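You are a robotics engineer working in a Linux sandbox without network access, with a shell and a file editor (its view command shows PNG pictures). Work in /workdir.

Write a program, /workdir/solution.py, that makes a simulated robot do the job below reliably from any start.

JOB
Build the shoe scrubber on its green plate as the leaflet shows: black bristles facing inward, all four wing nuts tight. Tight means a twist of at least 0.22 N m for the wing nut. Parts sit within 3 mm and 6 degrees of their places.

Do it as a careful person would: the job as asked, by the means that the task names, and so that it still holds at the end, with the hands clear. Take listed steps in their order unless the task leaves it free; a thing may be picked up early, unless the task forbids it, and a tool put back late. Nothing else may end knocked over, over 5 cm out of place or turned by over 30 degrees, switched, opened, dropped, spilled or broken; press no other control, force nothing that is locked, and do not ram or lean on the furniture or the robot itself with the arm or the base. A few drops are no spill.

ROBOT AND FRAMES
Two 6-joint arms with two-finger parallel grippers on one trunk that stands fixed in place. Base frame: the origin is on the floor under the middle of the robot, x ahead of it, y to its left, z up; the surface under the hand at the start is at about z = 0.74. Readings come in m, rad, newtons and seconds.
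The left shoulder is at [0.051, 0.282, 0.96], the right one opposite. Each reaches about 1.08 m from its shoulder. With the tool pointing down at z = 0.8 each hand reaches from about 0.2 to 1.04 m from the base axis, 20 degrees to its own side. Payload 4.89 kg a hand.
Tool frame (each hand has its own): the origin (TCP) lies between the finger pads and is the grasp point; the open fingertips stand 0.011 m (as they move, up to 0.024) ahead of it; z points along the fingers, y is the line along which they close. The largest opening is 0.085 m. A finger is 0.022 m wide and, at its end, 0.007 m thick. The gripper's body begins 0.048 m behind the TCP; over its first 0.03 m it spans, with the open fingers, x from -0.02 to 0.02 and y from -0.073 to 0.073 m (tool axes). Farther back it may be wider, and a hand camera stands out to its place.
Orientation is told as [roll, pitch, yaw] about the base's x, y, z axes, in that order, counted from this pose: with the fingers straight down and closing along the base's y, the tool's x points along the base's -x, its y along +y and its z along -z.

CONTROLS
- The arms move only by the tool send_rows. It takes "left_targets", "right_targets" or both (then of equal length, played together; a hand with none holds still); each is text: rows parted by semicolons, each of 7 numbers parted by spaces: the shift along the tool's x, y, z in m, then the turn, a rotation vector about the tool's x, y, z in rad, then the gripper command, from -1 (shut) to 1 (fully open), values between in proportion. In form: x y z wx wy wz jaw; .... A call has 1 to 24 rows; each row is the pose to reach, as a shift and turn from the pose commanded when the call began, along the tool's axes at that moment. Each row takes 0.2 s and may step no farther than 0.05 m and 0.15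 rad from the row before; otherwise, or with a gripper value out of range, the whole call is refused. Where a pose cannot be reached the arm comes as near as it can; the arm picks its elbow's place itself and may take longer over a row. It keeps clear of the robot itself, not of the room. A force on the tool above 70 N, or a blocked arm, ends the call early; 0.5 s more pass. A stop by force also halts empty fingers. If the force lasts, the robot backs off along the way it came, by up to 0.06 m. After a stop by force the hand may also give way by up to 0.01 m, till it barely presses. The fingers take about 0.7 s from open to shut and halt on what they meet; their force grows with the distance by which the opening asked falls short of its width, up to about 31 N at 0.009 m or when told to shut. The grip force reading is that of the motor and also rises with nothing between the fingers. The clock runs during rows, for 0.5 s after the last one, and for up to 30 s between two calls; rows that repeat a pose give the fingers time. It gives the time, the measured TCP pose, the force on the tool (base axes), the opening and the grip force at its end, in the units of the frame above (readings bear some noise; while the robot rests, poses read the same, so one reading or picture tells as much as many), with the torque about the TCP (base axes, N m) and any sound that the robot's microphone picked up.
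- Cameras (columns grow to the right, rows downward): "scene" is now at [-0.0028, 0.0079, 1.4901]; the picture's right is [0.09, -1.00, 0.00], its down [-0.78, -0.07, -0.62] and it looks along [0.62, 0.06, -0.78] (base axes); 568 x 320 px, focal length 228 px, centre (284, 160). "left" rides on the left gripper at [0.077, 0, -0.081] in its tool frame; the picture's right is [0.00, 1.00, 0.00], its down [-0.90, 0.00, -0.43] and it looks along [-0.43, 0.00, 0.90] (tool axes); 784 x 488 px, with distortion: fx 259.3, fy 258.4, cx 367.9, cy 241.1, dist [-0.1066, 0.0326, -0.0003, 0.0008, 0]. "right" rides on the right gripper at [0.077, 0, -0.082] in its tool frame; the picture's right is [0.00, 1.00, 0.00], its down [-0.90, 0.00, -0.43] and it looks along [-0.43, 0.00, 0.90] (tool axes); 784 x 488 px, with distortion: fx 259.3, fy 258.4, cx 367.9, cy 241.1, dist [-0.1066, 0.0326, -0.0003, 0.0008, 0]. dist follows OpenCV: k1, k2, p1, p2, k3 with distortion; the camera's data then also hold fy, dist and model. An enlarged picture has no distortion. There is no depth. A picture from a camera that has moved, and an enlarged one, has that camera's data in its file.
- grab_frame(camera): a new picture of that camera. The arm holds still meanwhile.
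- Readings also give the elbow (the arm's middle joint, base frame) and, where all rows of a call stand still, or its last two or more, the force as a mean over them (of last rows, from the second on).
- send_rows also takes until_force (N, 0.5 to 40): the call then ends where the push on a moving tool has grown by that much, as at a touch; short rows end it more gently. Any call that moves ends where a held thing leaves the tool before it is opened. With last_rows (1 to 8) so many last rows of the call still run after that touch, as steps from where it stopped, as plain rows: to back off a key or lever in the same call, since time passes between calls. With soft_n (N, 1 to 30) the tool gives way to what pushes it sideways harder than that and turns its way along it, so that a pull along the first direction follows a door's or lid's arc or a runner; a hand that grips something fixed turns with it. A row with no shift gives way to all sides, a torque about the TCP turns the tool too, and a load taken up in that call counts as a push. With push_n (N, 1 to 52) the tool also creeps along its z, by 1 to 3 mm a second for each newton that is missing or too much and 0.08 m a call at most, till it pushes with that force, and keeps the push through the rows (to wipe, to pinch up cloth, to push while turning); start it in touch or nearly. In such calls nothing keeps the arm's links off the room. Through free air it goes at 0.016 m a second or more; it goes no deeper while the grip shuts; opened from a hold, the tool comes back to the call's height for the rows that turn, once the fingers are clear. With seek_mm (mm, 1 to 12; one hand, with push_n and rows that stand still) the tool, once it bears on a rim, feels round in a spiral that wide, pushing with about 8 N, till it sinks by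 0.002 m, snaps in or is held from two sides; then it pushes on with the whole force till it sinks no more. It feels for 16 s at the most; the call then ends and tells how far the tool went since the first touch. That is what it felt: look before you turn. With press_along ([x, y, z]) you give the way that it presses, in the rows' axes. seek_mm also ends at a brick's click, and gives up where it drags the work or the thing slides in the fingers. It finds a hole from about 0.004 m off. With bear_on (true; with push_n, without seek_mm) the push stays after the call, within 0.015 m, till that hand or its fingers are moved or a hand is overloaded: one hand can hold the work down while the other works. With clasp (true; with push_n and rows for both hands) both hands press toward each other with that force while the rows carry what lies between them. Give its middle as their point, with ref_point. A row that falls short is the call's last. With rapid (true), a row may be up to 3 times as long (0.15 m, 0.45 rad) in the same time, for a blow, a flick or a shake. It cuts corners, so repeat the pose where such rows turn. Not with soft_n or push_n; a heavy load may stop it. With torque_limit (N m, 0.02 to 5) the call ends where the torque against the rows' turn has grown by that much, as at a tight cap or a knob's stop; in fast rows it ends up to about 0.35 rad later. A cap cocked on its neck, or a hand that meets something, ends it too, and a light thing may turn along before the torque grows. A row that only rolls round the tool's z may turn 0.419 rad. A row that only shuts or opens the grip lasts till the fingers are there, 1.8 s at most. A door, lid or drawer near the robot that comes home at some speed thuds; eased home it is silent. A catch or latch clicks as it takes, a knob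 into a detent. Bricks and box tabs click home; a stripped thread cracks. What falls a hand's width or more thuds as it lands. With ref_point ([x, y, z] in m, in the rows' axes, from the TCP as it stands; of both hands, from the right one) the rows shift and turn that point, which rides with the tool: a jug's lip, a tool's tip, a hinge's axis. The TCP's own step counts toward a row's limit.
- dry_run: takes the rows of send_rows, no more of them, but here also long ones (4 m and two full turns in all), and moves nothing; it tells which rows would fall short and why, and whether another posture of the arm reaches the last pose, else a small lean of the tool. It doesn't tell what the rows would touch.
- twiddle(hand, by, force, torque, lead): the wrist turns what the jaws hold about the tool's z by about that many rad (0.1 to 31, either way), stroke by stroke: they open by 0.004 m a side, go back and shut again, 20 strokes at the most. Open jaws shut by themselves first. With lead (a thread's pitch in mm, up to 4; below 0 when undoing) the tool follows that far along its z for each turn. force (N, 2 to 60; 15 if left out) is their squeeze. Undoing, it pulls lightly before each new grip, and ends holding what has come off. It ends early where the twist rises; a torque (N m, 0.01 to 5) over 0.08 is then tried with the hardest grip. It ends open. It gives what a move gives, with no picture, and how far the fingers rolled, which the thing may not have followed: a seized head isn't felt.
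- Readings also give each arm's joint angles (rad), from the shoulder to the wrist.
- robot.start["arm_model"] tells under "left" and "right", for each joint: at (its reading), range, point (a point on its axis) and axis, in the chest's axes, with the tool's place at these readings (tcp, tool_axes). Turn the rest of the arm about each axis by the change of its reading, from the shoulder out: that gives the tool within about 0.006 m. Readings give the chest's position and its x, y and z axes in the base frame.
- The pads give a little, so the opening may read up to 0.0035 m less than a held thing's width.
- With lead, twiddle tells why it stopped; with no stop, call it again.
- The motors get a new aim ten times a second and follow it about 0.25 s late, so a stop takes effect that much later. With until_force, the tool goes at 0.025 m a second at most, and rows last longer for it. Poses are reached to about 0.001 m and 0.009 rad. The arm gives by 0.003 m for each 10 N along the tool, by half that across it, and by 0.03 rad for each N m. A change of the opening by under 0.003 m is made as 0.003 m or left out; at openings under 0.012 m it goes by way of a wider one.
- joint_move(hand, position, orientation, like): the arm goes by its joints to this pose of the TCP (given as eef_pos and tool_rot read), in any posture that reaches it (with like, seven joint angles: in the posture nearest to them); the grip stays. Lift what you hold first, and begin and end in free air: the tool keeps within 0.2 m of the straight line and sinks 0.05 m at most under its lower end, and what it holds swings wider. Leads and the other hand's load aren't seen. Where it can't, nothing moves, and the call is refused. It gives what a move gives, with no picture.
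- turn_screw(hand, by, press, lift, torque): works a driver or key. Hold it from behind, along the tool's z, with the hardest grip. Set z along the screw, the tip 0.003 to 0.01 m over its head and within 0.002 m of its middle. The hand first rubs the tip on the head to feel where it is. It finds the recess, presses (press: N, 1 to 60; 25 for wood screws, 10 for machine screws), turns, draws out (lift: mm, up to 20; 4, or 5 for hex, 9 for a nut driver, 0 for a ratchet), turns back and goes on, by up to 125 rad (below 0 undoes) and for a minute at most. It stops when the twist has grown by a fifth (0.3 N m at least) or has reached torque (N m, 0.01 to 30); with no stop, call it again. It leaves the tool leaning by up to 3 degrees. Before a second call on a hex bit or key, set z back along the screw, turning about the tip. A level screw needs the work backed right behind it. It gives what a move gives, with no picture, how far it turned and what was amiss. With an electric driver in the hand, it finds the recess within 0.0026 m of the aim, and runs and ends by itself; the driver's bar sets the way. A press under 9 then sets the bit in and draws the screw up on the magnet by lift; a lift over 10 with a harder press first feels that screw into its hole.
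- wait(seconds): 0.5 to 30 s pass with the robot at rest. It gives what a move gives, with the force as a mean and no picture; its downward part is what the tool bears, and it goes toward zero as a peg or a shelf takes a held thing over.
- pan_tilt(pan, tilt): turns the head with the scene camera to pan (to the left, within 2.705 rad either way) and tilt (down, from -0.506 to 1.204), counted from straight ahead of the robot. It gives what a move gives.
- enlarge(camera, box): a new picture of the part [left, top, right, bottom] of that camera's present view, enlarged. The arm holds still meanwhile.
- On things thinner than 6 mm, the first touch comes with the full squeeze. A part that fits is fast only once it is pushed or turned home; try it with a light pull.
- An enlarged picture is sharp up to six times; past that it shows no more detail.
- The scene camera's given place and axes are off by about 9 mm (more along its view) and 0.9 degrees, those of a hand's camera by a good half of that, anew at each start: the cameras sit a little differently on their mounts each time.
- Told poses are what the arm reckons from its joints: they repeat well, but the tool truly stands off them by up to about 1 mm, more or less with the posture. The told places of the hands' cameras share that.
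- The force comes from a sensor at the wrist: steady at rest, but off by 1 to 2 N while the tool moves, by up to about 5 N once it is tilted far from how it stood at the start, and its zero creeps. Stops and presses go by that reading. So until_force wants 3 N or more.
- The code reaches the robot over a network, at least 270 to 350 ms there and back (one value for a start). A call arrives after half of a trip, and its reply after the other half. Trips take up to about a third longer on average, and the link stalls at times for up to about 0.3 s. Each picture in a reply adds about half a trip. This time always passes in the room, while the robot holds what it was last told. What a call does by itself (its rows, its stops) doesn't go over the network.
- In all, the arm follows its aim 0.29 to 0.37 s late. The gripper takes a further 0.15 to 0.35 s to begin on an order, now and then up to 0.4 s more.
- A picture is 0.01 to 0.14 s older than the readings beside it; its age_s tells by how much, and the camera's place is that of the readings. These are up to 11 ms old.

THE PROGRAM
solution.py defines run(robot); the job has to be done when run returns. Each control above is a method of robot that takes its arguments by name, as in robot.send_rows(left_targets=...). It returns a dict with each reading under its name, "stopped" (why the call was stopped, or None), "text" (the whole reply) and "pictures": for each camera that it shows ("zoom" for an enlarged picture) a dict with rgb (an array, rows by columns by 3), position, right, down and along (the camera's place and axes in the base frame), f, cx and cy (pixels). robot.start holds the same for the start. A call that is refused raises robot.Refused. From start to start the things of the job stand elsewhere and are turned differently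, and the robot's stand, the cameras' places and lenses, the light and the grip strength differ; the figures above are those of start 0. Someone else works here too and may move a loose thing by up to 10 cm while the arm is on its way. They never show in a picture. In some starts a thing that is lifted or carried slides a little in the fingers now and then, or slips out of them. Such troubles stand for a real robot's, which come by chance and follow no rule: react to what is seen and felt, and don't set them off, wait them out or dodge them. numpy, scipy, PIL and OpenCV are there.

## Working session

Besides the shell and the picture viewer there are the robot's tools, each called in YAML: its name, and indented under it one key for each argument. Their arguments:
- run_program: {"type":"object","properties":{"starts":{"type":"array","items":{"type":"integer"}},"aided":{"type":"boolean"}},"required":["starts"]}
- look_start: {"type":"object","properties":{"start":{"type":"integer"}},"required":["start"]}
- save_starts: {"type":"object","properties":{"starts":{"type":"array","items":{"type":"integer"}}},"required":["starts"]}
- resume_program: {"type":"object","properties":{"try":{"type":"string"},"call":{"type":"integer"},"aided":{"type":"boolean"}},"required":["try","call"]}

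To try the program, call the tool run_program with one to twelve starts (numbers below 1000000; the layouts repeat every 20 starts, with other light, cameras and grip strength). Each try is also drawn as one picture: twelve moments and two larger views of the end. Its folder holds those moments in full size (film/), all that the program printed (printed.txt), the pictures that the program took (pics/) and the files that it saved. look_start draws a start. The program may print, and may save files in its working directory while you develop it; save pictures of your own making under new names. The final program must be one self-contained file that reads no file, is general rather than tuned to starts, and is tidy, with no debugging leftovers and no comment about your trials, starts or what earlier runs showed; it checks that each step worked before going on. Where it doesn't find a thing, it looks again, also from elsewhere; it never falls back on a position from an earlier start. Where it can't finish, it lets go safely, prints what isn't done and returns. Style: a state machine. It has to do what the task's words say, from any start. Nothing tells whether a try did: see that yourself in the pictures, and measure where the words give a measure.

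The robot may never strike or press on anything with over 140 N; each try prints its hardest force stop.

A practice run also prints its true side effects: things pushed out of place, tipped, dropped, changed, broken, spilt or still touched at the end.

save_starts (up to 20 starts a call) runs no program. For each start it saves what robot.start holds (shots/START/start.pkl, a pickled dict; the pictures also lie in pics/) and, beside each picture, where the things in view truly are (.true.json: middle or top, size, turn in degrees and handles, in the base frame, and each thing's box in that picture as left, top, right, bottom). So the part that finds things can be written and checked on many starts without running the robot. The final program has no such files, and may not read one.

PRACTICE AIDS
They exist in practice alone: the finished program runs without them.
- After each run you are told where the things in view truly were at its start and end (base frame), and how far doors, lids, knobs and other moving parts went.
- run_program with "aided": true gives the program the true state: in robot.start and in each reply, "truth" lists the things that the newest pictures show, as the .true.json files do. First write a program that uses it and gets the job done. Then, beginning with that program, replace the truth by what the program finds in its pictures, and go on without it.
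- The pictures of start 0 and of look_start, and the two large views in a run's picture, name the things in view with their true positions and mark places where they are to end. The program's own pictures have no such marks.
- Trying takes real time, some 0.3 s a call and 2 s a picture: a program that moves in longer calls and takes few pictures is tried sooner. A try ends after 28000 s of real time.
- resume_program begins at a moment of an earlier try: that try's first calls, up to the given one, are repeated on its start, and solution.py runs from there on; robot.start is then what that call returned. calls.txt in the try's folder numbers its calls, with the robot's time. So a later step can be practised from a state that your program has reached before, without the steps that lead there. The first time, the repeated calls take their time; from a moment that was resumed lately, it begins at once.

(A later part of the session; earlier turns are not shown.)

run_program:
  starts: [14,19,23,24,27,28,33,38,40]
  aided: true

```text
start 14: the program ran to its end; ended at 1327 s after 608 calls; force stops 0; side effects: ss bar1 is still touched; picture: runs/020_start14/film.png
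truly, at the start (base frame, m): green scrubber plate middle [0.588, -0.001, 0.789], turned -92.0 degrees; red bottom brush middle [0.622, 0.182, 0.769], turned -90.0 degrees; red bottom brush middle [0.622, 0.246, 0.769], turned -90.0 degrees; red bottom brush middle [0.622, 0.31, 0.769], turned -90.0 degrees; scraper bar middle [0.562, 0.386, 0.766], turned -1.0 degrees; black side brush middle [0.622, -0.18, 0.764], turned -90.0 degrees; scraper bar middle [0.648, -0.385, 0.766], turned -16.0 degrees; black side brush middle [0.622, -0.27, 0.764], turned -90.0 degrees; spacer sleeve middle [0.494, 0.325, 0.764], turned 27.0 degrees; spacer sleeve middle [0.309, 0.181, 0.755], turned 21.0 degrees; spacer sleeve middle [0.367, 0.195, 0.755], turned -140.0 degrees; spacer sleeve middle [0.471, 0.263, 0.764], turned 40.0 degrees; wing nut middle [0.486, -0.227, 0.757], turned -28.0 degrees; wing nut middle [0.48, -0.417, 0.748], turned -4.0 degrees; wing nut middle [0.394, -0.214, 0.748], turned 68.0 degrees; wing nut middle [0.422, -0.302, 0.748], turned -156.0 degrees
truly, at the end (base frame, m): green scrubber plate middle [0.588, -0.001, 0.789], turned -92.0 degrees; red bottom brush middle [0.588, -0.001, 0.77], turned -92.0 degrees; red bottom brush middle [0.59, 0.049, 0.77], turned -92.0 degrees; red bottom brush middle [0.586, -0.051, 0.77], turned -92.0 degrees; scraper bar middle [0.671, -0.003, 0.775], turned -92.0 degrees; black side brush middle [0.622, -0.18, 0.764], turned -90.0 degrees; scraper bar middle [0.397, -0.047, 0.782], turned 59.0 degrees; black side brush middle [0.622, -0.27, 0.764], turned -90.0 degrees; spacer sleeve middle [0.494, 0.325, 0.764], turned 27.0 degrees; spacer sleeve middle [0.309, 0.181, 0.755], turned 21.0 degrees;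 spacer sleeve middle [0.367, 0.195, 0.755], turned -140.0 degrees; spacer sleeve middle [0.471, 0.263, 0.764], turned 40.0 degrees; wing nut middle [0.488, -0.228, 0.757], turned -28.0 degrees; wing nut middle [0.422, -0.302, 0.748], turned -156.0 degrees; side brush board middle [0.592, -0.27, 0.748], turned -90.0 degrees; bottom brush board middle [0.592, 0.28, 0.75], turned -90.0 degrees
red brush built in
red brush built in
insert: the red brush does not go home
red brush built in
insert: the scraper bar does not go home
scraper bar built in
insert: stopped in row 5 (right hand): the held thing left the tool; the commanded pose is now the measured one
insert: the scraper bar does not go home
insert: the scraper bar is not made out in the hand
set_down: the scraper bar did not meet the table
set_down: the scraper bar did not meet the table
set_down: the scraper bar did not meet the table
set_down: the scraper bar did not meet the table
set_down: the scraper bar did not meet the table
set_down: the scraper bar did not meet the table
set_down: the scraper bar did not meet the table
set_down: the scraper bar did not meet the table

start 19: the program ran to its end; ended at 2641 s after 1153 calls; force stops 0; side effects: none; picture: runs/020_start19/film.png
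truly, at the start (base frame, m): green scrubber plate middle [0.615, 0.111, 0.789], turned -173.0 degrees; red bottom brush middle [0.722, 0.281, 0.769], turned -90.0 degrees; red bottom brush middle [0.722, 0.345, 0.769], turned -90.0 degrees; red bottom brush middle [0.723, 0.409, 0.769], turned -90.0 degrees; scraper bar middle [0.561, 0.541, 0.746], turned -177.0 degrees; black side brush middle [0.724, -0.075, 0.764], turned -90.0 degrees; scraper bar middle [0.804, -0.265, 0.766], turned 170.0 degrees; black side brush middle [0.724, -0.165, 0.764], turned -90.0 degrees; spacer sleeve middle [0.485, 0.297, 0.755], turned 48.0 degrees; spacer sleeve middle [0.467, 0.342, 0.755], turned 35.0 degrees; spacer sleeve middle [0.558, 0.329, 0.764], turned 56.0 degrees; spacer sleeve middle [0.411, 0.362, 0.755], turned -105.0 degrees; wing nut middle [0.506, -0.125, 0.748], turned -175.0 degrees; wing nut middle [0.518, -0.068, 0.748], turned 96.0 degrees; wing nut middle [0.585, -0.148, 0.757], turned 171.0 degrees; wing nut middle [0.569, -0.052, 0.757], turned -165.0 degrees
truly, at the end (base frame, m): green scrubber plate middle [0.615, 0.111, 0.789], turned -173.0 degrees; red bottom brush middle [0.565, 0.105, 0.77], turned -172.0 degrees; red bottom brush middle [0.664, 0.118, 0.77], turned -172.0 degrees; red bottom brush middle [0.615, 0.111, 0.77], turned -173.0 degrees; scraper bar middle [0.604, 0.193, 0.775], turned 7.0 degrees; black side brush middle [0.695, 0.122, 0.807], turned -173.0 degrees; scraper bar middle [0.626, 0.028, 0.775], turned -173.0 degrees; black side brush middle [0.537, 0.1, 0.807], turned 7.0 degrees; spacer sleeve middle [0.533, 0.017, 0.777], turned 55.0 degrees; spacer sleeve middle [0.717, 0.041, 0.777], turned -2.0 degrees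; spacer sleeve middle [0.696, 0.205, 0.777], turned 49.0 degrees; spacer sleeve middle [0.513, 0.181, 0.777], turned -127.0 degrees; wing nut middle [0.533, 0.017, 0.833], turned -48.0 degrees; wing nut middle [0.512, 0.181, 0.833], turned -31.0 degrees; wing nut middle [0.697, 0.205, 0.833], turned 152.0 degrees; wing nut middle [0.718, 0.041, 0.833], turned -51.0 degrees
red brush built in
red brush built in
red brush built in
scraper bar built in
scraper bar built in
sleeve built in
sleeve built in
sleeve built in
sleeve built in
insert: the side brush does not go home
insert: the side brush does not go home
side brush built in
insert: the side brush does not go home
side brush built in
wing nut built in
wing nut built in
pick: the wing nut has moved
pick: the jaws did not shut on the wing nut as they should
wing nut built in
pick: the jaws did not shut on the wing nut as they should
wing nut built in
The shoe scrubber is built.

start 23: the program ran to its end; ended at 2711 s after 1149 calls; force stops 0; side effects: none; picture: runs/020_start23/film.png
truly, at the start (base frame, m): green scrubber plate middle [0.636, 0.057, 0.789], turned -84.0 degrees; red bottom brush middle [0.672, 0.232, 0.769], turned -90.0 degrees; red bottom brush middle [0.672, 0.296, 0.769], turned -90.0 degrees; red bottom brush middle [0.672, 0.36, 0.769], turned -90.0 degrees; scraper bar middle [0.717, 0.404, 0.766], turned -1.0 degrees; black side brush middle [0.672, -0.13, 0.764], turned -90.0 degrees; scraper bar middle [0.765, -0.384, 0.746], turned 179.0 degrees; black side brush middle [0.672, -0.22, 0.764], turned -90.0 degrees; spacer sleeve middle [0.369, 0.276, 0.755], turned 131.0 degrees; spacer sleeve middle [0.57, 0.417, 0.764], turned 20.0 degrees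; spacer sleeve middle [0.46, 0.308, 0.755], turned 137.0 degrees; spacer sleeve middle [0.534, 0.406, 0.764], turned -170.0 degrees; wing nut middle [0.44, -0.162, 0.748], turned 57.0 degrees; wing nut middle [0.458, -0.344, 0.748], turned 6.0 degrees; wing nut middle [0.493, -0.255, 0.748], turned 179.0 degrees; wing nut middle [0.457, -0.219, 0.748], turned -3.0 degrees
truly, at the end (base frame, m): green scrubber plate middle [0.636, 0.057, 0.789], turned -84.0 degrees; red bottom brush middle [0.636, 0.057, 0.77], turned -84.0 degrees; red bottom brush middle [0.631, 0.107, 0.77], turned -84.0 degrees; red bottom brush middle [0.641, 0.007, 0.77], turned -84.0 degrees; scraper bar middle [0.552, 0.048, 0.775], turned -84.0 degrees; black side brush middle [0.628, 0.136, 0.807], turned -84.0 degrees; scraper bar middle [0.718, 0.065, 0.775], turned -84.0 degrees; black side brush middle [0.644, -0.022, 0.807], turned 96.0 degrees; spacer sleeve middle [0.563, -0.044, 0.777], turned 106.0 degrees; spacer sleeve middle [0.709, 0.158, 0.777], turned -19.0 degrees; spacer sleeve middle [0.544, 0.14, 0.777], turned 128.0 degrees; spacer sleeve middle [0.728, -0.027, 0.777], turned 165.0 degrees; wing nut middle [0.544, 0.141, 0.833], turned -136.0 degrees; wing nut middle [0.709, 0.158, 0.833], turned -35.0 degrees; wing nut middle [0.728, -0.027, 0.833], turned -3.0 degrees; wing nut middle [0.562, -0.044, 0.833], turned 173.0 degrees
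red brush built in
red brush built in
red brush built in
scraper bar built in
scraper bar built in
sleeve built in
sleeve built in
insert: stopped in row 7 (left hand): the held thing left the tool; the commanded pose is now the measured one
sleeve built in
sleeve built in
verify: the side brush is not home
side brush built in
side brush built in
wing nut built in
set_down: stopped in row 13 (right hand): the held thing left the tool; the commanded pose is now the measured one
insert: stopped in row 6 (left hand): the held thing left the tool; the commanded pose is now the measured one
wing nut built in
wing nut built in
set_down: stopped in row 5 (left hand): the held thing left the tool; the commanded pose is now the measured one
wing nut built in
The shoe scrubber is built.

start 24: the program ran to its end; ended at 2457 s after 1079 calls; force stops 0; side effects: none; picture: runs/020_start24/film.png
truly, at the start (base frame, m): green scrubber plate middle [0.696, 0.111, 0.789], turned -6.0 degrees; red bottom brush middle [0.822, 0.282, 0.769], turned -90.0 degrees; red bottom brush middle [0.822, 0.346, 0.769], turned -90.0 degrees; red bottom brush middle [0.822, 0.41, 0.769], turned -90.0 degrees; scraper bar middle [0.817, 0.465, 0.766], turned -177.0 degrees; black side brush middle [0.822, -0.08, 0.764], turned -90.0 degrees; scraper bar middle [0.821, -0.303, 0.765], turned -53.0 degrees; black side brush middle [0.915, -0.15, 0.764], turned -91.0 degrees; spacer sleeve middle [0.613, 0.285, 0.755], turned 89.0 degrees; spacer sleeve middle [0.657, 0.348, 0.764], turned 78.0 degrees; spacer sleeve middle [0.609, 0.337, 0.755], turned 79.0 degrees; spacer sleeve middle [0.556, 0.31, 0.755], turned -138.0 degrees; wing nut middle [0.628, -0.065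, 0.748], turned -113.0 degrees; wing nut middle [0.624, -0.32, 0.748], turned 148.0 degrees; wing nut middle [0.585, -0.191, 0.748], turned 80.0 degrees; wing nut middle [0.618, -0.137, 0.748], turned -25.0 degrees
truly, at the end (base frame, m): green scrubber plate middle [0.696, 0.111, 0.789], turned -6.0 degrees; red bottom brush middle [0.746, 0.105, 0.77], turned 174.0 degrees; red bottom brush middle [0.647, 0.116, 0.77], turned 174.0 degrees; red bottom brush middle [0.696, 0.112, 0.77], turned 174.0 degrees; scraper bar middle [0.705, 0.194, 0.775], turned 174.0 degrees; black side brush middle [0.776, 0.103, 0.807], turned 174.0 degrees; scraper bar middle [0.688, 0.03, 0.775], turned -6.0 degrees; black side brush middle [0.617, 0.12, 0.807], turned -6.0 degrees; spacer sleeve middle [0.798, 0.184, 0.777], turned 127.0 degrees; spacer sleeve middle [0.595, 0.039, 0.777], turned 57.0 degrees; spacer sleeve middle [0.613, 0.204, 0.777], turned 71.0 degrees; spacer sleeve middle [0.78, 0.019, 0.777], turned -159.0 degrees; wing nut middle [0.797, 0.184, 0.833], turned 144.0 degrees; wing nut middle [0.613, 0.204, 0.833], turned -138.0 degrees; wing nut middle [0.595, 0.039, 0.833], turned 130.0 degrees; wing nut middle [0.78, 0.019, 0.833], turned 175.0 degrees
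pick: the red brush has moved
red brush built in
insert: the red brush does not go home
red brush built in
red brush built in
scraper bar built in
scraper bar built in
sleeve built in
sleeve built in
sleeve built in
sleeve built in
insert: the side brush does not go home
verify: the side brush is not home
pick: the side brush does not come up
side brush built in
side brush built in
wing nut built in
wing nut built in
wing nut built in
wing nut built in
The shoe scrubber is built.

start 27: the program ran to its end; ended at 4565 s after 1981 calls; force stops 0; side effects: none; picture: runs/020_start27/film.png
truly, at the start (base frame, m): green scrubber plate middle [0.797, 0.059, 0.789], turned -87.0 degrees; red bottom brush middle [0.822, 0.232, 0.769], turned -90.0 degrees; red bottom brush middle [0.822, 0.296, 0.769], turned -90.0 degrees; red bottom brush middle [0.918, 0.347, 0.769], turned 86.0 degrees; scraper bar middle [0.863, 0.428, 0.766], turned 174.0 degrees; black side brush middle [0.822, -0.13, 0.764], turned -90.0 degrees; scraper bar middle [0.844, -0.33, 0.766], turned -155.0 degrees; black side brush middle [0.822, -0.22, 0.764], turned -90.0 degrees; spacer sleeve middle [0.715, 0.362, 0.764], turned -78.0 degrees; spacer sleeve middle [0.703, 0.402, 0.764], turned 110.0 degrees; spacer sleeve middle [0.589, 0.409, 0.755], turned -138.0 degrees; spacer sleeve middle [0.629, 0.434, 0.755], turned 178.0 degrees; wing nut middle [0.618, -0.238, 0.748], turned -178.0 degrees; wing nut middle [0.587, -0.138, 0.748], turned -114.0 degrees; wing nut middle [0.612, -0.196, 0.748], turned 29.0 degrees; wing nut middle [0.685, -0.231, 0.757], turned 15.0 degrees
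truly, at the end (base frame, m): green scrubber plate middle [0.797, 0.059, 0.789], turned -87.0 degrees; red bottom brush middle [0.794, 0.108, 0.77], turned -87.0 degrees; red bottom brush middle [0.799, 0.008, 0.77], turned -87.0 degrees; red bottom brush middle [0.797, 0.059, 0.77], turned 93.0 degrees; scraper bar middle [0.713, 0.054, 0.775], turned 93.0 degrees; black side brush middle [0.793, 0.138, 0.807], turned -87.0 degrees; scraper bar middle [0.879, 0.062, 0.775], turned 93.0 degrees; black side brush middle [0.8, -0.021, 0.807], turned 93.0 degrees; spacer sleeve middle [0.876, 0.156, 0.777], turned -19.0 degrees; spacer sleeve middle [0.884, -0.031, 0.777], turned 86.0 degrees; spacer sleeve middle [0.718, -0.039, 0.777], turned 177.0 degrees; spacer sleeve middle [0.71, 0.148, 0.777], turned 144.0 degrees; wing nut middle [0.547, 0.041, 0.751], turned 60.0 degrees; wing nut middle [0.718, -0.038, 0.833], turned 81.0 degrees; wing nut middle [0.709, 0.148, 0.833], turned 141.0 degrees; wing nut middle [0.875, 0.156, 0.833], turned 79.0 degrees
red brush built in
red brush built in
red brush built in
scraper bar built in
scraper bar built in
sleeve built in
sleeve built in
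sleeve built in
sleeve built in
insert: the side brush does not go home
insert: the side brush does not go home
side brush built in
insert: the side brush does not go home
side brush built in
wing nut built in
wing nut built in
wing nut built in
Not done: wing nut

start 28: the program ran to its end; ended at 2258 s after 968 calls; force stops 0; side effects: none; picture: runs/020_start28/film.png
truly, at the start (base frame, m): green scrubber plate middle [0.658, 0.005, 0.789], turned -84.0 degrees; red bottom brush middle [0.722, 0.182, 0.769], turned -90.0 degrees; red bottom brush middle [0.722, 0.246, 0.769], turned -90.0 degrees; red bottom brush middle [0.743, 0.337, 0.769], turned -89.0 degrees; scraper bar middle [0.72, 0.38, 0.766], turned 0.0 degrees; black side brush middle [0.722, -0.179, 0.764], turned -90.0 degrees; scraper bar middle [0.711, -0.389, 0.766], turned 33.0 degrees; black side brush middle [0.722, -0.269, 0.764], turned -90.0 degrees; spacer sleeve middle [0.534, 0.241, 0.749], turned 86.0 degrees; spacer sleeve middle [0.53, 0.31, 0.749], turned -87.0 degrees; spacer sleeve middle [0.44, 0.356, 0.755], turned -113.0 degrees; spacer sleeve middle [0.389, 0.203, 0.755], turned 20.0 degrees; wing nut middle [0.529, -0.205, 0.748], turned 3.0 degrees; wing nut middle [0.5, -0.253, 0.748], turned -121.0 degrees; wing nut middle [0.518, -0.428, 0.748], turned -17.0 degrees; wing nut middle [0.582, -0.39, 0.757], turned 172.0 degrees
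truly, at the end (base frame, m): green scrubber plate middle [0.658, 0.005, 0.789], turned -84.0 degrees; red bottom brush middle [0.664, -0.045, 0.77], turned -84.0 degrees; red bottom brush middle [0.653, 0.055, 0.77], turned -84.0 degrees; red bottom brush middle [0.658, 0.005, 0.77], turned -84.0 degrees; scraper bar middle [0.741, 0.015, 0.775], turned 96.0 degrees; black side brush middle [0.667, -0.074, 0.807], turned 96.0 degrees; scraper bar middle [0.575, -0.004, 0.775], turned 96.0 degrees; black side brush middle [0.649, 0.084, 0.807], turned -84.0 degrees; spacer sleeve middle [0.585, -0.096, 0.777], turned 88.0 degrees; spacer sleeve middle [0.75, -0.079, 0.777], turned -91.0 degrees; spacer sleeve middle [0.73, 0.106, 0.777], turned -137.0 degrees; spacer sleeve middle [0.566, 0.089, 0.777], turned 9.0 degrees; wing nut middle [0.75, -0.078, 0.833], turned 178.0 degrees; wing nut middle [0.565, 0.089, 0.833], turned -45.0 degrees; wing nut middle [0.585, -0.096, 0.833], turned 171.0 degrees
red brush built in
red brush built in
red brush built in
scraper bar built in
scraper bar built in
sleeve built in
sleeve built in
set_down: stopped in row 6 (left hand): the held thing left the tool; the commanded pose is now the measured one
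sleeve built in
sleeve built in
side brush built in
insert: stopped in row 6 (right hand): the held thing left the tool; the commanded pose is now the measured one
side brush built in
wing nut built in
wing nut built in
wing nut built in
wing nut built in
The shoe scrubber is built.

start 33: the program ran to its end; ended at 2614 s after 1129 calls; force stops 0; side effects: none; picture: runs/020_start33/film.png
truly, at the start (base frame, m): green scrubber plate middle [0.702, 0.144, 0.789], turned -89.0 degrees; red bottom brush middle [0.756, 0.312, 0.769], turned -85.0 degrees; red bottom brush middle [0.722, 0.396, 0.769], turned -90.0 degrees; red bottom brush middle [0.722, 0.46, 0.769], turned -90.0 degrees; scraper bar middle [0.816, 0.544, 0.766], turned -9.0 degrees; black side brush middle [0.722, -0.03, 0.764], turned -90.0 degrees; scraper bar middle [0.645, -0.21, 0.766], turned 170.0 degrees; black side brush middle [0.722, -0.12, 0.764], turned -90.0 degrees; spacer sleeve middle [0.492, 0.496, 0.755], turned 176.0 degrees; spacer sleeve middle [0.456, 0.456, 0.755], turned -171.0 degrees; spacer sleeve middle [0.525, 0.41, 0.749], turned -76.0 degrees; spacer sleeve middle [0.58, 0.44, 0.764], turned 6.0 degrees; wing nut middle [0.486, 0.005, 0.748], turned -178.0 degrees; wing nut middle [0.521, -0.119, 0.748], turned -64.0 degrees; wing nut middle [0.578, -0.069, 0.757], turned 94.0 degrees; wing nut middle [0.575, -0.266, 0.748], turned 169.0 degrees
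truly, at the end (base frame, m): green scrubber plate middle [0.702, 0.144, 0.789], turned -89.0 degrees; red bottom brush middle [0.703, 0.095, 0.77], turned -89.0 degrees; red bottom brush middle [0.702, 0.144, 0.77], turned -89.0 degrees; red bottom brush middle [0.702, 0.194, 0.77], turned -89.0 degrees; scraper bar middle [0.619, 0.143, 0.775], turned -89.0 degrees; black side brush middle [0.702, 0.224, 0.807], turned -89.0 degrees; scraper bar middle [0.785, 0.145, 0.775], turned 91.0 degrees; black side brush middle [0.705, 0.065, 0.807], turned 91.0 degrees; spacer sleeve middle [0.784, 0.238, 0.777], turned 158.0 degrees; spacer sleeve middle [0.618, 0.236, 0.777], turned 147.0 degrees; spacer sleeve middle [0.787, 0.053, 0.777], turned -51.0 degrees; spacer sleeve middle [0.621, 0.05, 0.777], turned -52.0 degrees; wing nut middle [0.621, 0.05, 0.833], turned 128.0 degrees; wing nut middle [0.784, 0.239, 0.833], turned 147.0 degrees; wing nut middle [0.787, 0.053, 0.833], turned -40.0 degrees; wing nut middle [0.618, 0.236, 0.833], turned 154.0 degrees
red brush built in
red brush built in
red brush built in
scraper bar built in
scraper bar built in
sleeve built in
sleeve built in
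pick: the sleeve has moved
sleeve built in
sleeve built in
side brush built in
insert: stopped in row 7 (right hand): the held thing left the tool; the commanded pose is now the measured one
side brush built in
wing nut built in
set_down: stopped in row 11 (right hand): the held thing left the tool; the commanded pose is now the measured one
wing nut built in
set_down: stopped in row 8 (right hand): the held thing left the tool; the commanded pose is now the measured one
wing nut built in
inspect: the wing nut is not where it was
inspect: the wing nut is not where it was
insert: stopped in row 6 (left hand): the held thing left the tool; the commanded pose is now the measured one
wing nut built in
The shoe scrubber is built.

start 38: the program ran to its end; ended at 2568 s after 1120 calls; force stops 0; side effects: none; picture: runs/020_start38/film.png
truly, at the start (base frame, m): green scrubber plate middle [0.607, -0.046, 0.789], turned 165.0 degrees; red bottom brush middle [0.622, 0.132, 0.769], turned -90.0 degrees; red bottom brush middle [0.622, 0.196, 0.769], turned -90.0 degrees; red bottom brush middle [0.622, 0.26, 0.769], turned -90.0 degrees; scraper bar middle [0.62, 0.33, 0.766], turned 0.0 degrees; black side brush middle [0.622, -0.229, 0.764], turned -90.0 degrees; scraper bar middle [0.62, -0.42, 0.766], turned 0.0 degrees; black side brush middle [0.665, -0.335, 0.764], turned 88.0 degrees; spacer sleeve middle [0.48, 0.323, 0.764], turned -90.0 degrees; spacer sleeve middle [0.402, 0.132, 0.755], turned 150.0 degrees; spacer sleeve middle [0.474, 0.157, 0.764], turned -178.0 degrees; spacer sleeve middle [0.406, 0.183, 0.755], turned 7.0 degrees; wing nut middle [0.467, -0.404, 0.757], turned -106.0 degrees; wing nut middle [0.421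, -0.459, 0.748], turned -11.0 degrees; wing nut middle [0.48, -0.351, 0.76], turned 0.0 degrees; wing nut middle [0.44, -0.293, 0.748], turned -118.0 degrees
truly, at the end (base frame, m): green scrubber plate middle [0.607, -0.046, 0.789], turned 165.0 degrees; red bottom brush middle [0.655, -0.058, 0.77], turned 165.0 degrees; red bottom brush middle [0.558, -0.033, 0.77], turned 165.0 degrees; red bottom brush middle [0.607, -0.045, 0.77], turned 165.0 degrees; scraper bar middle [0.628, 0.035, 0.775], turned -14.0 degrees; black side brush middle [0.531, -0.026, 0.807], turned -15.0 degrees; scraper bar middle [0.585, -0.127, 0.775], turned -15.0 degrees; black side brush middle [0.684, -0.066, 0.807], turned 166.0 degrees; spacer sleeve middle [0.538, 0.058, 0.777], turned -120.0 degrees; spacer sleeve middle [0.676, -0.15, 0.777], turned 126.0 degrees; spacer sleeve middle [0.718, 0.011, 0.777], turned -164.0 degrees; spacer sleeve middle [0.495, -0.102, 0.777], turned -23.0 degrees; wing nut middle [0.538, 0.058, 0.833], turned -58.0 degrees; wing nut middle [0.676, -0.15, 0.833], turned 50.0 degrees; wing nut middle [0.496, -0.103, 0.833], turned 27.0 degrees; wing nut middle [0.318, 0.004, 0.748], turned -90.0 degrees
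red brush built in
red brush built in
red brush built in
scraper bar built in
scraper bar built in
sleeve built in
pick: the sleeve has moved
sleeve built in
sleeve built in
sleeve built in
side brush built in
side brush built in
wing nut built in
wing nut built in
pick: the arm fell short
pick: the arm fell short
pick: the arm fell short
pick: the arm fell short
pick: the arm fell short
pick: the arm fell short
pick: the arm fell short
pick: the arm fell short
pick: the arm fell short
pick: the arm fell short
wing nut built in
pick: the fingers met something on the way to the wing nut
pick: the fingers met something on the way to the wing nut

start 40: the program ran to its end; ended at 3067 s after 1321 calls; force stops 0; side effects: none; picture: runs/020_start40/film.png
truly, at the start (base frame, m): green scrubber plate middle [0.612, 0.112, 0.789], turned -92.0 degrees; red bottom brush middle [0.672, 0.282, 0.769], turned -90.0 degrees; red bottom brush middle [0.672, 0.346, 0.769], turned -90.0 degrees; red bottom brush middle [0.672, 0.41, 0.769], turned -90.0 degrees; scraper bar middle [0.708, 0.513, 0.765], turned 21.0 degrees; black side brush middle [0.672, -0.08, 0.764], turned -90.0 degrees; scraper bar middle [0.67, -0.27, 0.766], turned 0.0 degrees; black side brush middle [0.671, -0.188, 0.764], turned 75.0 degrees; spacer sleeve middle [0.359, 0.348, 0.755], turned -157.0 degrees; spacer sleeve middle [0.473, 0.358, 0.755], turned 9.0 degrees; spacer sleeve middle [0.466, 0.313, 0.755], turned -103.0 degrees; spacer sleeve middle [0.535, 0.394, 0.764], turned -105.0 degrees; wing nut middle [0.495, -0.203, 0.748], turned 13.0 degrees; wing nut middle [0.474, -0.14, 0.748], turned 91.0 degrees; wing nut middle [0.527, -0.327, 0.748], turned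 149.0 degrees; wing nut middle [0.449, -0.258, 0.748], turned 109.0 degrees
truly, at the end (base frame, m): green scrubber plate middle [0.611, 0.111, 0.789], turned -92.0 degrees; red bottom brush middle [0.61, 0.062, 0.77], turned -92.0 degrees; red bottom brush middle [0.611, 0.111, 0.77], turned -91.0 degrees; red bottom brush middle [0.613, 0.161, 0.77], turned -92.0 degrees; scraper bar middle [0.694, 0.11, 0.775], turned -92.0 degrees; black side brush middle [0.614, 0.191, 0.807], turned -92.0 degrees; scraper bar middle [0.528, 0.114, 0.775], turned -92.0 degrees; black side brush middle [0.609, 0.032, 0.807], turned 88.0 degrees; spacer sleeve middle [0.531, 0.207, 0.777], turned -173.0 degrees; spacer sleeve middle [0.525, 0.021, 0.777], turned -85.0 degrees; spacer sleeve middle [0.691, 0.016, 0.777], turned -146.0 degrees; spacer sleeve middle [0.697, 0.202, 0.777], turned -166.0 degrees; wing nut middle [0.692, 0.016, 0.833], turned 140.0 degrees; wing nut middle [0.526, 0.021, 0.833], turned 78.0 degrees; wing nut middle [0.531, 0.207, 0.833], turned -132.0 degrees; wing nut middle [0.697, 0.202, 0.833], turned -98.0 degrees
red brush built in
red brush built in
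insert: the red brush does not go home
red brush built in
scraper bar built in
insert: the scraper bar does not go home
insert: the scraper bar does not go home
insert: the scraper bar does not go home
scraper bar built in
sleeve built in
sleeve built in
pick: the sleeve has moved
sleeve built in
sleeve built in
insert: the side brush does not go home
side brush built in
side brush built in
wing nut built in
wing nut built in
wing nut built in
inspect: the wing nut is not where it was
verify: the wing nut is not home
wing nut built in
The shoe scrubber is built.
```

```bash
cd /workdir; cp -r dev dev_v20; cd runs/020_start14; grep -n "" log.txt | sed -n '/scraper bar built/,$p' | head -5; awk '/^choose/{c++} c>=6' log.txt | cut -c1-190 | head -150
```

```text
choose #242 t=558 cpu=45 mem=336
  plan scraper bar [562.0, 386.0, 765.0] price 3.8 left  tool z [-0.0, -0.0, -1.0] lean 0
  plan scraper bar [648.0, -384.0, 763.0] price 3.6 right  tool z [0.0, 0.0, -1.0] lean 0
inspect #242 t=558 cpu=46 mem=336
  examine scraper bar q 0.90 moved 2.3 at [648.0, -385.0, 766.0] tilt 0 err [-0.1, 0.1, -0.4] true tilt 0
  plan scraper bar [648.0, -385.0, 766.0] price 3.6 right  tool z [-0.0, 0.0, -1.0] lean 0
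pick #248 t=575 cpu=47 mem=336
  jaws 85.2 85.2
  feel from [-0.1, -0.4, -36.6, 3.0, -5.0, 1.8] to [-0.5, -0.3, 0.1, 3.0, -5.0, -0.2] False [-0.3, 1.0, 0.8]
  settle scraper bar q 0.96 moved [-0.7, -0.8, -0.0] at [647.0, -386.0, 766.0] tilt 0 err [-0.8, -0.8, -0.4] true tilt 0
  jaws 24.0 24.4
  feel from [-0.8, 1.1, -49.3, 10.2, -2.7, 4.7] to [0.2, -0.1, -0.3, 2.2, 0.4, -4.3] False [0.3, -0.2, 0.7]
  jaws 0 4.0
  feel from [0.0, -0.1, 14.8, 0.8, 0.1, -1.6] to [0.3, 0.0, 0.3, 0.8, 2.1, -1.6] False [0.1, 0.8, -1.2]
carry #256 t=593 cpu=48 mem=336
insert #256 t=593 cpu=48 mem=336
  held True share 0.48 off [0.2, -0.2, 0.4, 5.1, 11.6, -10.7] w 4.0 at [643.0, -5.0, 880.0] tilt 1 err [-2.0, 1.1, -0.7] true tilt 0
  plate share 0.86 moved [-2.6] [0.6, 0.4, -0.1] at [589.0, 0.0, 788.0] tilt 0 err [0.8, 1.2, -1.3] true tilt 0
  plate share 0.88 moved [0.0] [0.2, 0.1, 0.0] at [589.0, 0.0, 788.0] tilt 0 err [1.1, 1.2, -1.3] true tilt 0
  feel from [-1.0, -0.2, -109.6, 0.1, 0.6, -2.6] to [-0.8, -0.4, -83.9, 0.1, 2.6, -2.5] True [-0.1, 0.3, -0.8]
  feel from [0.2, -0.1, 25.5, -0.0, 0.0, -0.0] to [0.0, 0.2, 0.5, 0.0, -2.0, -0.0] False [-0.2, 0.8, -1.4]
  held True share 0.48 off [0.3, -0.2, 0.4, 4.7, 9.8, -14.2] w 4.0 at [642.0, -5.0, 880.0] tilt 0 err [-1.6, 0.4, -1.0] true tilt 1
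  plate share 0.84 moved [-0.5] [-0.4, -0.2, -0.0] at [589.0, 0.0, 788.0] tilt 0 err [0.7, 1.0, -1.3] true tilt 0
  plate share 0.86 moved [0.0] [0.3, 0.1, 0.0] at [589.0, 0.0, 788.0] tilt 0 err [1.0, 1.1, -1.3] true tilt 0
  feel from [-1.3, 0.4, -108.9, -1.2, 2.8, 2.6] to [-0.9, 0.7, -83.7, 1.8, 4.8, 4.6] True [-0.1, 0.1, -1.7]
  feel from [0.1, -0.1, 26.0, 0.0, 0.0, 0.0] to [0.4, -0.2, 0.8, -2.0, -7.0, -2.0] False [0.4, 0.6, -2.4]
  held True share 0.49 off [0.4, -0.3, 0.4, 6.5, 7.4, -18.4] w 4.0 at [643.0, -5.0, 881.0] tilt 0 err [-1.5, 1.2, -0.4] true tilt 0
  plate share 0.86 moved [0.4] [-0.3, -0.0, 0.0] at [589.0, 0.0, 788.0] tilt 0 err [0.7, 1.1, -1.2] true tilt 0
  plate share 0.83 moved [0.0] [0.3, 0.1, 0.0] at [589.0, 0.0, 788.0] tilt 0 err [1.1, 1.2, -1.2] true tilt 0
  feel from [-1.2, 0.8, -108.9, 1.6, -4.7, -1.4] to [-0.9, 0.4, -83.5, 1.6, -2.7, -1.4] True [0.0, 0.2, -0.1]
  feel from [0.3, -0.1, 25.8, 0.0, 0.0, -0.0] to [0.1, 0.4, 0.2, 0.0, 1.0, 0.0] False [-0.5, 0.5, -1.8]
  held True share 0.48 off [-0.4, -0.2, 0.4, 5.4, 50.6, -12.6] w 4.0 at [643.0, -4.0, 879.0] tilt 3 err [-2.2, 1.7, -1.3] true tilt 1
  plate share 0.85 moved [-0.4] [-0.3, -0.3, -0.1] at [589.0, -0.0, 788.0] tilt 0 err [0.8, 0.9, -1.4] true tilt 0
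  plate share 0.88 moved [0.0] [0.3, 0.1, 0.0] at [589.0, 0.0, 788.0] tilt 0 err [1.1, 1.0, -1.4] true tilt 0
  feel from [-5.5, 0.3, -108.8, -5.2, 1.5, 1.1] to [-5.0, 0.4, -84.4, -3.3, 3.6, -0.9] True [0.2, 0.3, -1.7]
  feel from [1.2, -0.2, 24.9, 0.0, -0.0, -0.0] to [1.2, -0.1, -0.2, 0.0, -0.0, -0.0] False [0.5, 0.9, -1.7]
  held True share 0.48 off [-0.3, -0.2, 0.4, 5.4, 58.4, -12.3] w 4.0 at [643.0, -5.0, 880.0] tilt 0 err [-1.3, 0.7, -1.2] true tilt 2
  plate share 0.84 moved [0.4] [-0.3, -0.2, 0.1] at [589.0, -0.0, 788.0] tilt 0 err [0.8, 0.9, -1.2] true tilt 0
  plate share 0.86 moved [0.0] [0.3, 0.1, 0.0] at [589.0, -0.0, 788.0] tilt 0 err [1.0, 1.0, -1.2] true tilt 0
  feel from [-6.2, 0.5, -109.2, 0.7, -1.7, -0.3] to [-4.9, 1.1, -83.4, 2.7, -1.7, -0.3] True [0.8, 0.6, -0.8]
  feel from [1.5, -0.1, 25.7, -0.0, -0.0, -0.0] to [-0.0, -0.3, -0.5, -0.0, -0.0, -0.0] False [0.2, 0.6, -1.6]
  held True share 0.48 off [-0.1, -0.1, 0.4, 3.6, 56.3, -8.9] w 4.0 at [643.0, -5.0, 880.0] tilt 0 err [-2.2, 0.8, -0.6] true tilt 1
  plate share 0.83 moved [0.0] [-0.2, 0.1, -0.0] at [589.0, 0.0, 788.0] tilt 0 err [0.9, 1.1, -1.3] true tilt 0
  plate share 0.86 moved [0.0] [0.3, 0.1, 0.0] at [589.0, 0.0, 788.0] tilt 0 err [1.2, 1.2, -1.3] true tilt 0
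  feel from [-5.7, 0.3, -108.4, -2.8, 0.3, 5.2] to [-4.7, -0.2, -83.4, -1.9, 0.3, 4.2] True [0.7, 0.8, -0.9]
  feel from [1.4, -0.2, 25.6, 0.0, 0.0, -0.0] to [-0.2, 0.1, 0.0, 0.0, 2.0, 0.0] False [0.3, 0.7, -1.4]
  TROUBLE the scraper bar does not go home
recover #298 t=660 cpu=54 mem=336
  feel from [0.0, -0.1, -0.3, 0.7, 1.2, -0.5] to [0.0, -0.1, -0.3, 0.7, 1.2, -0.5] False [-0.1, 0.9, 1.0]
  feel from [-0.1, 0.0, 0.2, -0.0, 0.7, 0.0] to [-0.1, 0.0, 0.2, -0.0, 0.7, 0.0] False [0.1, 0.6, -1.3]
carry #302 t=666 cpu=54 mem=336
set_down #302 t=666 cpu=54 mem=336
  held False share 0.50 off [-0.1, -0.1, 0.4, 3.6, 56.3, -8.9] w 4.0 at [339.0, -2.0, 879.0] tilt 0 err [-0.2, 1.7, -0.8] true tilt 1
  feel from [-6.0, -1.0, -123.8, -3.5, -4.6, -7.4] to [-0.4, -0.8, -11.2, 4.0, 0.3, 1.6] True [0.4, 0.3, -1.5]
  jaws 24.0 24.0
choose #308 t=682 cpu=55 mem=336
survey #308 t=682 cpu=55 mem=336
  jaws 85.2 85.2
  plate share 0.82 moved [2.6] [-0.8, -0.2, 0.0] at [588.0, 0.0, 788.0] tilt 0 err [0.3, 1.0, -1.2] true tilt 0
  room {'right': -602.0, 'left': 614.0, 'front': 174.0, 'back': 986.0, 'foot': 758.0, 'leaflet': [-182.0, 254.0]}
    plate at [588.0, 0.0, 788.0] tilt 0 err [0.3, 1.0, -1.2] true tilt 0
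    tray at [592.0, 281.0, 750.0] tilt 0
    tray at [592.0, -269.0, 750.0] tilt 0
    red brush at [588.0, 0.0, 770.0] tilt 0 err [0.3, 1.0, 0.0] true tilt 0
    red brush at [587.0, -50.0, 770.0] tilt 0 err [0.5, 1.0, 0.0] true tilt 0
    red brush at [590.0, 50.0, 770.0] tilt 0 err [0.1, 1.0, 0.0] true tilt 0
    side brush at [621.0, -179.0, 765.0] tilt 0 err [-0.9, 1.2, 1.2] true tilt 0
    side brush at [621.0, -269.0, 764.0] tilt 0 err [-0.8, 1.4, 0.5] true tilt 0
    wing nut at [422.0, -301.0, 747.0] tilt 90 err [-0.5, 1.5, -1.3] true tilt 90
    wing nut at [480.0, -415.0, 746.0] tilt 90 err [-0.1, 1.7, -1.7] true tilt 90
    wing nut at [394.0, -213.0, 749.0] tilt 90 err [-0.1, 1.2, 0.7] true tilt 90
    sleeve at [367.0, 195.0, 754.0] tilt 0 err [0.3, 0.1, -0.7] true tilt 0
    sleeve at [309.0, 182.0, 754.0] tilt 0 err [-0.1, 1.0, -1.0] true tilt 0
    sleeve at [494.0, 325.0, 763.0] tilt 0 err [0.4, 0.4, -1.2] true tilt 0
    sleeve at [471.0, 263.0, 763.0] tilt 0 err [0.3, 0.3, -1.0] true tilt 0
    scraper bar at [562.0, 387.0, 764.0] tilt 0 err [0.4, 0.6, -2.0] true tilt 0
    scraper bar at [339.0, -1.0, 755.0] tilt 0 err [-0.9, 2.6, -2.5] true tilt 0
    wing nut at [488.0, -227.0, 757.0] tilt 90 err [-0.4, 1.0, 0.1] true tilt 90
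choose #327 t=720 cpu=59 mem=342
  plan scraper bar [562.0, 387.0, 764.0] price 3.8 left  tool z [-0.0, 0.0, -1.0] lean 0
  plan scraper bar [339.0, -1.0, 755.0] price 4.6 right  tool z [0.0, -0.0, -1.0] lean 0
inspect #327 t=720 cpu=59 mem=342
  examine scraper bar q 0.81 moved 1.7 at [562.0, 386.0, 765.0] tilt 0 err [-0.2, 0.2, -0.5] true tilt 0
  plan scraper bar [562.0, 386.0, 765.0] price 3.8 left  tool z [-0.0, -0.0, -1.0] lean 0
pick #332 t=735 cpu=61 mem=342
  jaws 85.2 85.2
  feel from [0.2, 0.2, -37.4, 2.0, 2.0, -5.5] to [-0.3, 0.4, 0.0, 2.0, 2.0, -5.5] False [0.5, 0.8, 0.9]
  settle scraper bar q 0.93 moved [0.1, 0.1, 0.0] at [562.0, 386.0, 766.0] tilt 0 err [-0.2, 0.3, -0.5] true tilt 0
  jaws 24.0 24.0
  feel from [-0.3, 0.4, -50.0, 3.5, 3.1, -0.7] to [-0.3, 0.2, -0.1, -3.5, -0.9, -0.7] False [-0.1, 1.1, 0.7]
  jaws 0 4.0
  feel from [-0.0, 0.0, 15.0, -0.7, -0.3, -0.2] to [0.1, -0.0, 0.3, -1.7, 1.7, -0.2] False [0.6, 0.8, -1.2]
carry #340 t=753 cpu=61 mem=342
insert #340 t=753 cpu=61 mem=342
  held True share 0.93 off [0.6, -0.0, 0.0, 0.3, 12.3, 4.2] w 4.0 at [639.0, -2.0, 880.0] tilt 1 err [-0.6, 0.1, -1.1] true tilt 0
  plate share 0.85 moved [-1.8] [-0.7, -0.1, 0.0] at [588.0, -0.0, 788.0] tilt 0 err [-0.4, 0.9, -1.2] true tilt 0
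  plate share 0.88 moved [0.0] [-0.2, 0.2, -0.0] at [587.0, 0.0, 788.0] tilt 0 err [-0.6, 1.1, -1.2] true tilt 0
  feel from [-1.2, -0.2, -109.3, -1.7, -1.7, -2.4] to [-1.0, -0.3, -60.6, -1.7, 3.3, -2.4] True [0.6, 0.5, -2.2]
  feel from [-1.0, -0.3, -60.6, -1.7, 3.3, -2.4] to [0.2, 0.2, -3.3, -2.7, -4.7, -2.4] False [1.2, 2.8, 4.9]
  feel from [1.6, -0.0, 105.8, -1.6, -2.8, -1.4] to [0.7, -0.5, -0.0, -0.6, -1.8, 0.6] False [0.2, 1.1, -1.5]
  held True share 0.94 off [0.7, -0.1, -0.1, 0.2, 17.2, 4.9] w 4.0 at [640.0, -2.0, 880.0] tilt 0 err [-0.9, 0.8, -1.1] true tilt 0
  plate share 0.83 moved [-0.4] [0.4, -0.1, -0.0] at [588.0, 0.0, 788.0] tilt 0 err [-0.2, 1.1, -1.3] true tilt 0
  plate share 0.91 moved [0.0] [-0.3, 0.2, -0.0] at [588.0, 0.0, 788.0] tilt 0 err [-0.5, 1.3, -1.3] true tilt 0
  feel from [-2.3, -0.3, -108.6, 0.2, -1.8, -0.1] to [0.3, 0.1, -3.5, 0.2, -0.8, 1.9] True [0.0, 0.8, -0.7]
  jaws 14.0 14.0
verify #357 t=790 cpu=62 mem=342
  jaws 85.2 85.2
  settle scraper bar q 0.94 moved [0.9, -0.3, -0.6] at [671.0, -3.0, 774.0] tilt 1 err [0.3, 0.1, -0.8] true tilt 0
choose #360 t=798 cpu=62 mem=342
  plan scraper bar [339.0, -1.0, 755.0] price 4.3 right  tool z [0.0, -0.0, -1.0] lean 0
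inspect #360 t=798 cpu=62 mem=342
  examine scraper bar q 0.92 moved 3.1 at [340.0, -4.0, 756.0] tilt 0 err [0.1, -0.0, -1.3] true tilt 0
  plan scraper bar [340.0, -4.0, 756.0] price 4.2 right  tool z [0.0, 0.0, -1.0] lean 0
pick #367 t=819 cpu=63 mem=342
  jaws 85.2 85.2
  feel from [0.4, -0.0, -46.5, 2.0, -4.0, -0.7] to [-0.0, 0.1, 0.3, 2.0, -4.0, -2.7] False [-0.2, 0.5, 0.2]
  settle scraper bar q 0.97 moved [0.3, -0.4, 0.1] at [340.0, -5.0, 756.0] tilt 0 err [0.4, -0.5, -1.2] true tilt 0
  jaws 24.0 24.4
  feel from [-0.2, 1.1, -49.8, 3.6, -1.2, -2.5] to [0.3, 0.0, -0.1, 3.6, 0.8, -2.5] False [0.0, -0.1, 0.9]
  jaws 0 4.0
  feel from [0.1, -0.0, 14.8, 1.3, -0.9, 5.1] to [-0.2, -0.3, 0.1, -3.7, 3.1, 4.1] False [-0.1, 0.1, -1.6]
carry #375 t=836 cpu=64 mem=342
insert #375 t=836 cpu=64 mem=342
    #376 r {} pos [372.8, 6.2, 902.4] F [-0.4, 0.1, 0.5] T [-0.02, -0.05, -0.03] w 0.0 row 5 (right hand): the held thing left the tool; the comma
  TROUBLE stopped in row 5 (right hand): the held thing left the tool; the commanded pose is now the measured one
recover #376 t=838 cpu=64 mem=342
  feel from [-0.1, 0.1, -1.1, 0.7, 1.8, 0.7] to [-0.1, 0.1, -1.1, 0.7, 1.8, 0.7] False [0.2, 1.1, 0.6]
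  jaws 7.0 8.0
  feel from [-0.0, -0.0, 30.0, 0.7, -0.4, -0.7] to [0.2, 0.1, 0.1, 0.7, -0.4, -0.7] False [-0.1, 0.0, 0.4]
  feel from [0.1, 0.1, 0.0, 0.4, -0.2, -0.4] to [0.1, 0.1, 0.1, 0.4, -0.2, -0.4] False [-0.1, 0.2, 0.9]
choose #382 t=848 cpu=64 mem=342
survey #382 t=848 cpu=64 mem=342
  jaws 85.2 85.2
  plate share 0.85 moved [2.9] [0.3, -0.4, 0.0] at [588.0, -0.0, 788.0] tilt 0 err [-0.2, 0.9, -1.2] true tilt 0
  room {'right': -602.0, 'left': 614.0, 'front': 174.0, 'back': 986.0, 'foot': 758.0, 'leaflet': [-182.0, 254.0]}
    plate at [588.0, -0.0, 788.0] tilt 0 err [-0.2, 0.9, -1.2] true tilt 0
    tray at [592.0, 280.0, 750.0] tilt 0
    tray at [592.0, -268.0, 750.0] tilt 0
    red brush at [588.0, -0.0, 770.0] tilt 0 err [-0.2, 0.9, 0.0] true tilt 0
    red brush at [586.0, -50.0, 770.0] tilt 0 err [0.1, 0.9, 0.0] true tilt 0
    red brush at [590.0, 50.0, 770.0] tilt 0 err [-0.4, 0.9, 0.0] true tilt 0
    scraper bar at [671.0, -3.0, 775.0] tilt 0 err [-0.2, -0.0, 0.0] true tilt 0
    side brush at [622.0, -179.0, 765.0] tilt 0 err [0.0, 1.4, 1.3] true tilt 0
    side brush at [622.0, -268.0, 764.0] tilt 0 err [-0.0, 1.6, 0.2] true tilt 0
    wing nut at [422.0, -300.0, 747.0] tilt 90 err [-0.1, 1.6, -0.8] true tilt 90
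    wing nut at [480.0, -415.0, 747.0] tilt 90 err [-0.0, 2.0, -1.2] true tilt 90
    wing nut at [394.0, -213.0, 749.0] tilt 90 err [0.2, 1.3, 0.7] true tilt 90
    sleeve at [367.0, 195.0, 755.0] tilt 0 err [-0.1, 0.1, 0.1] true tilt 0
    sleeve at [309.0, 182.0, 755.0] tilt 0 err [-0.3, 1.0, 0.3] true tilt 0
    sleeve at [494.0, 325.0, 763.0] tilt 0 err [-0.2, 0.3, -0.6] true tilt 0
```

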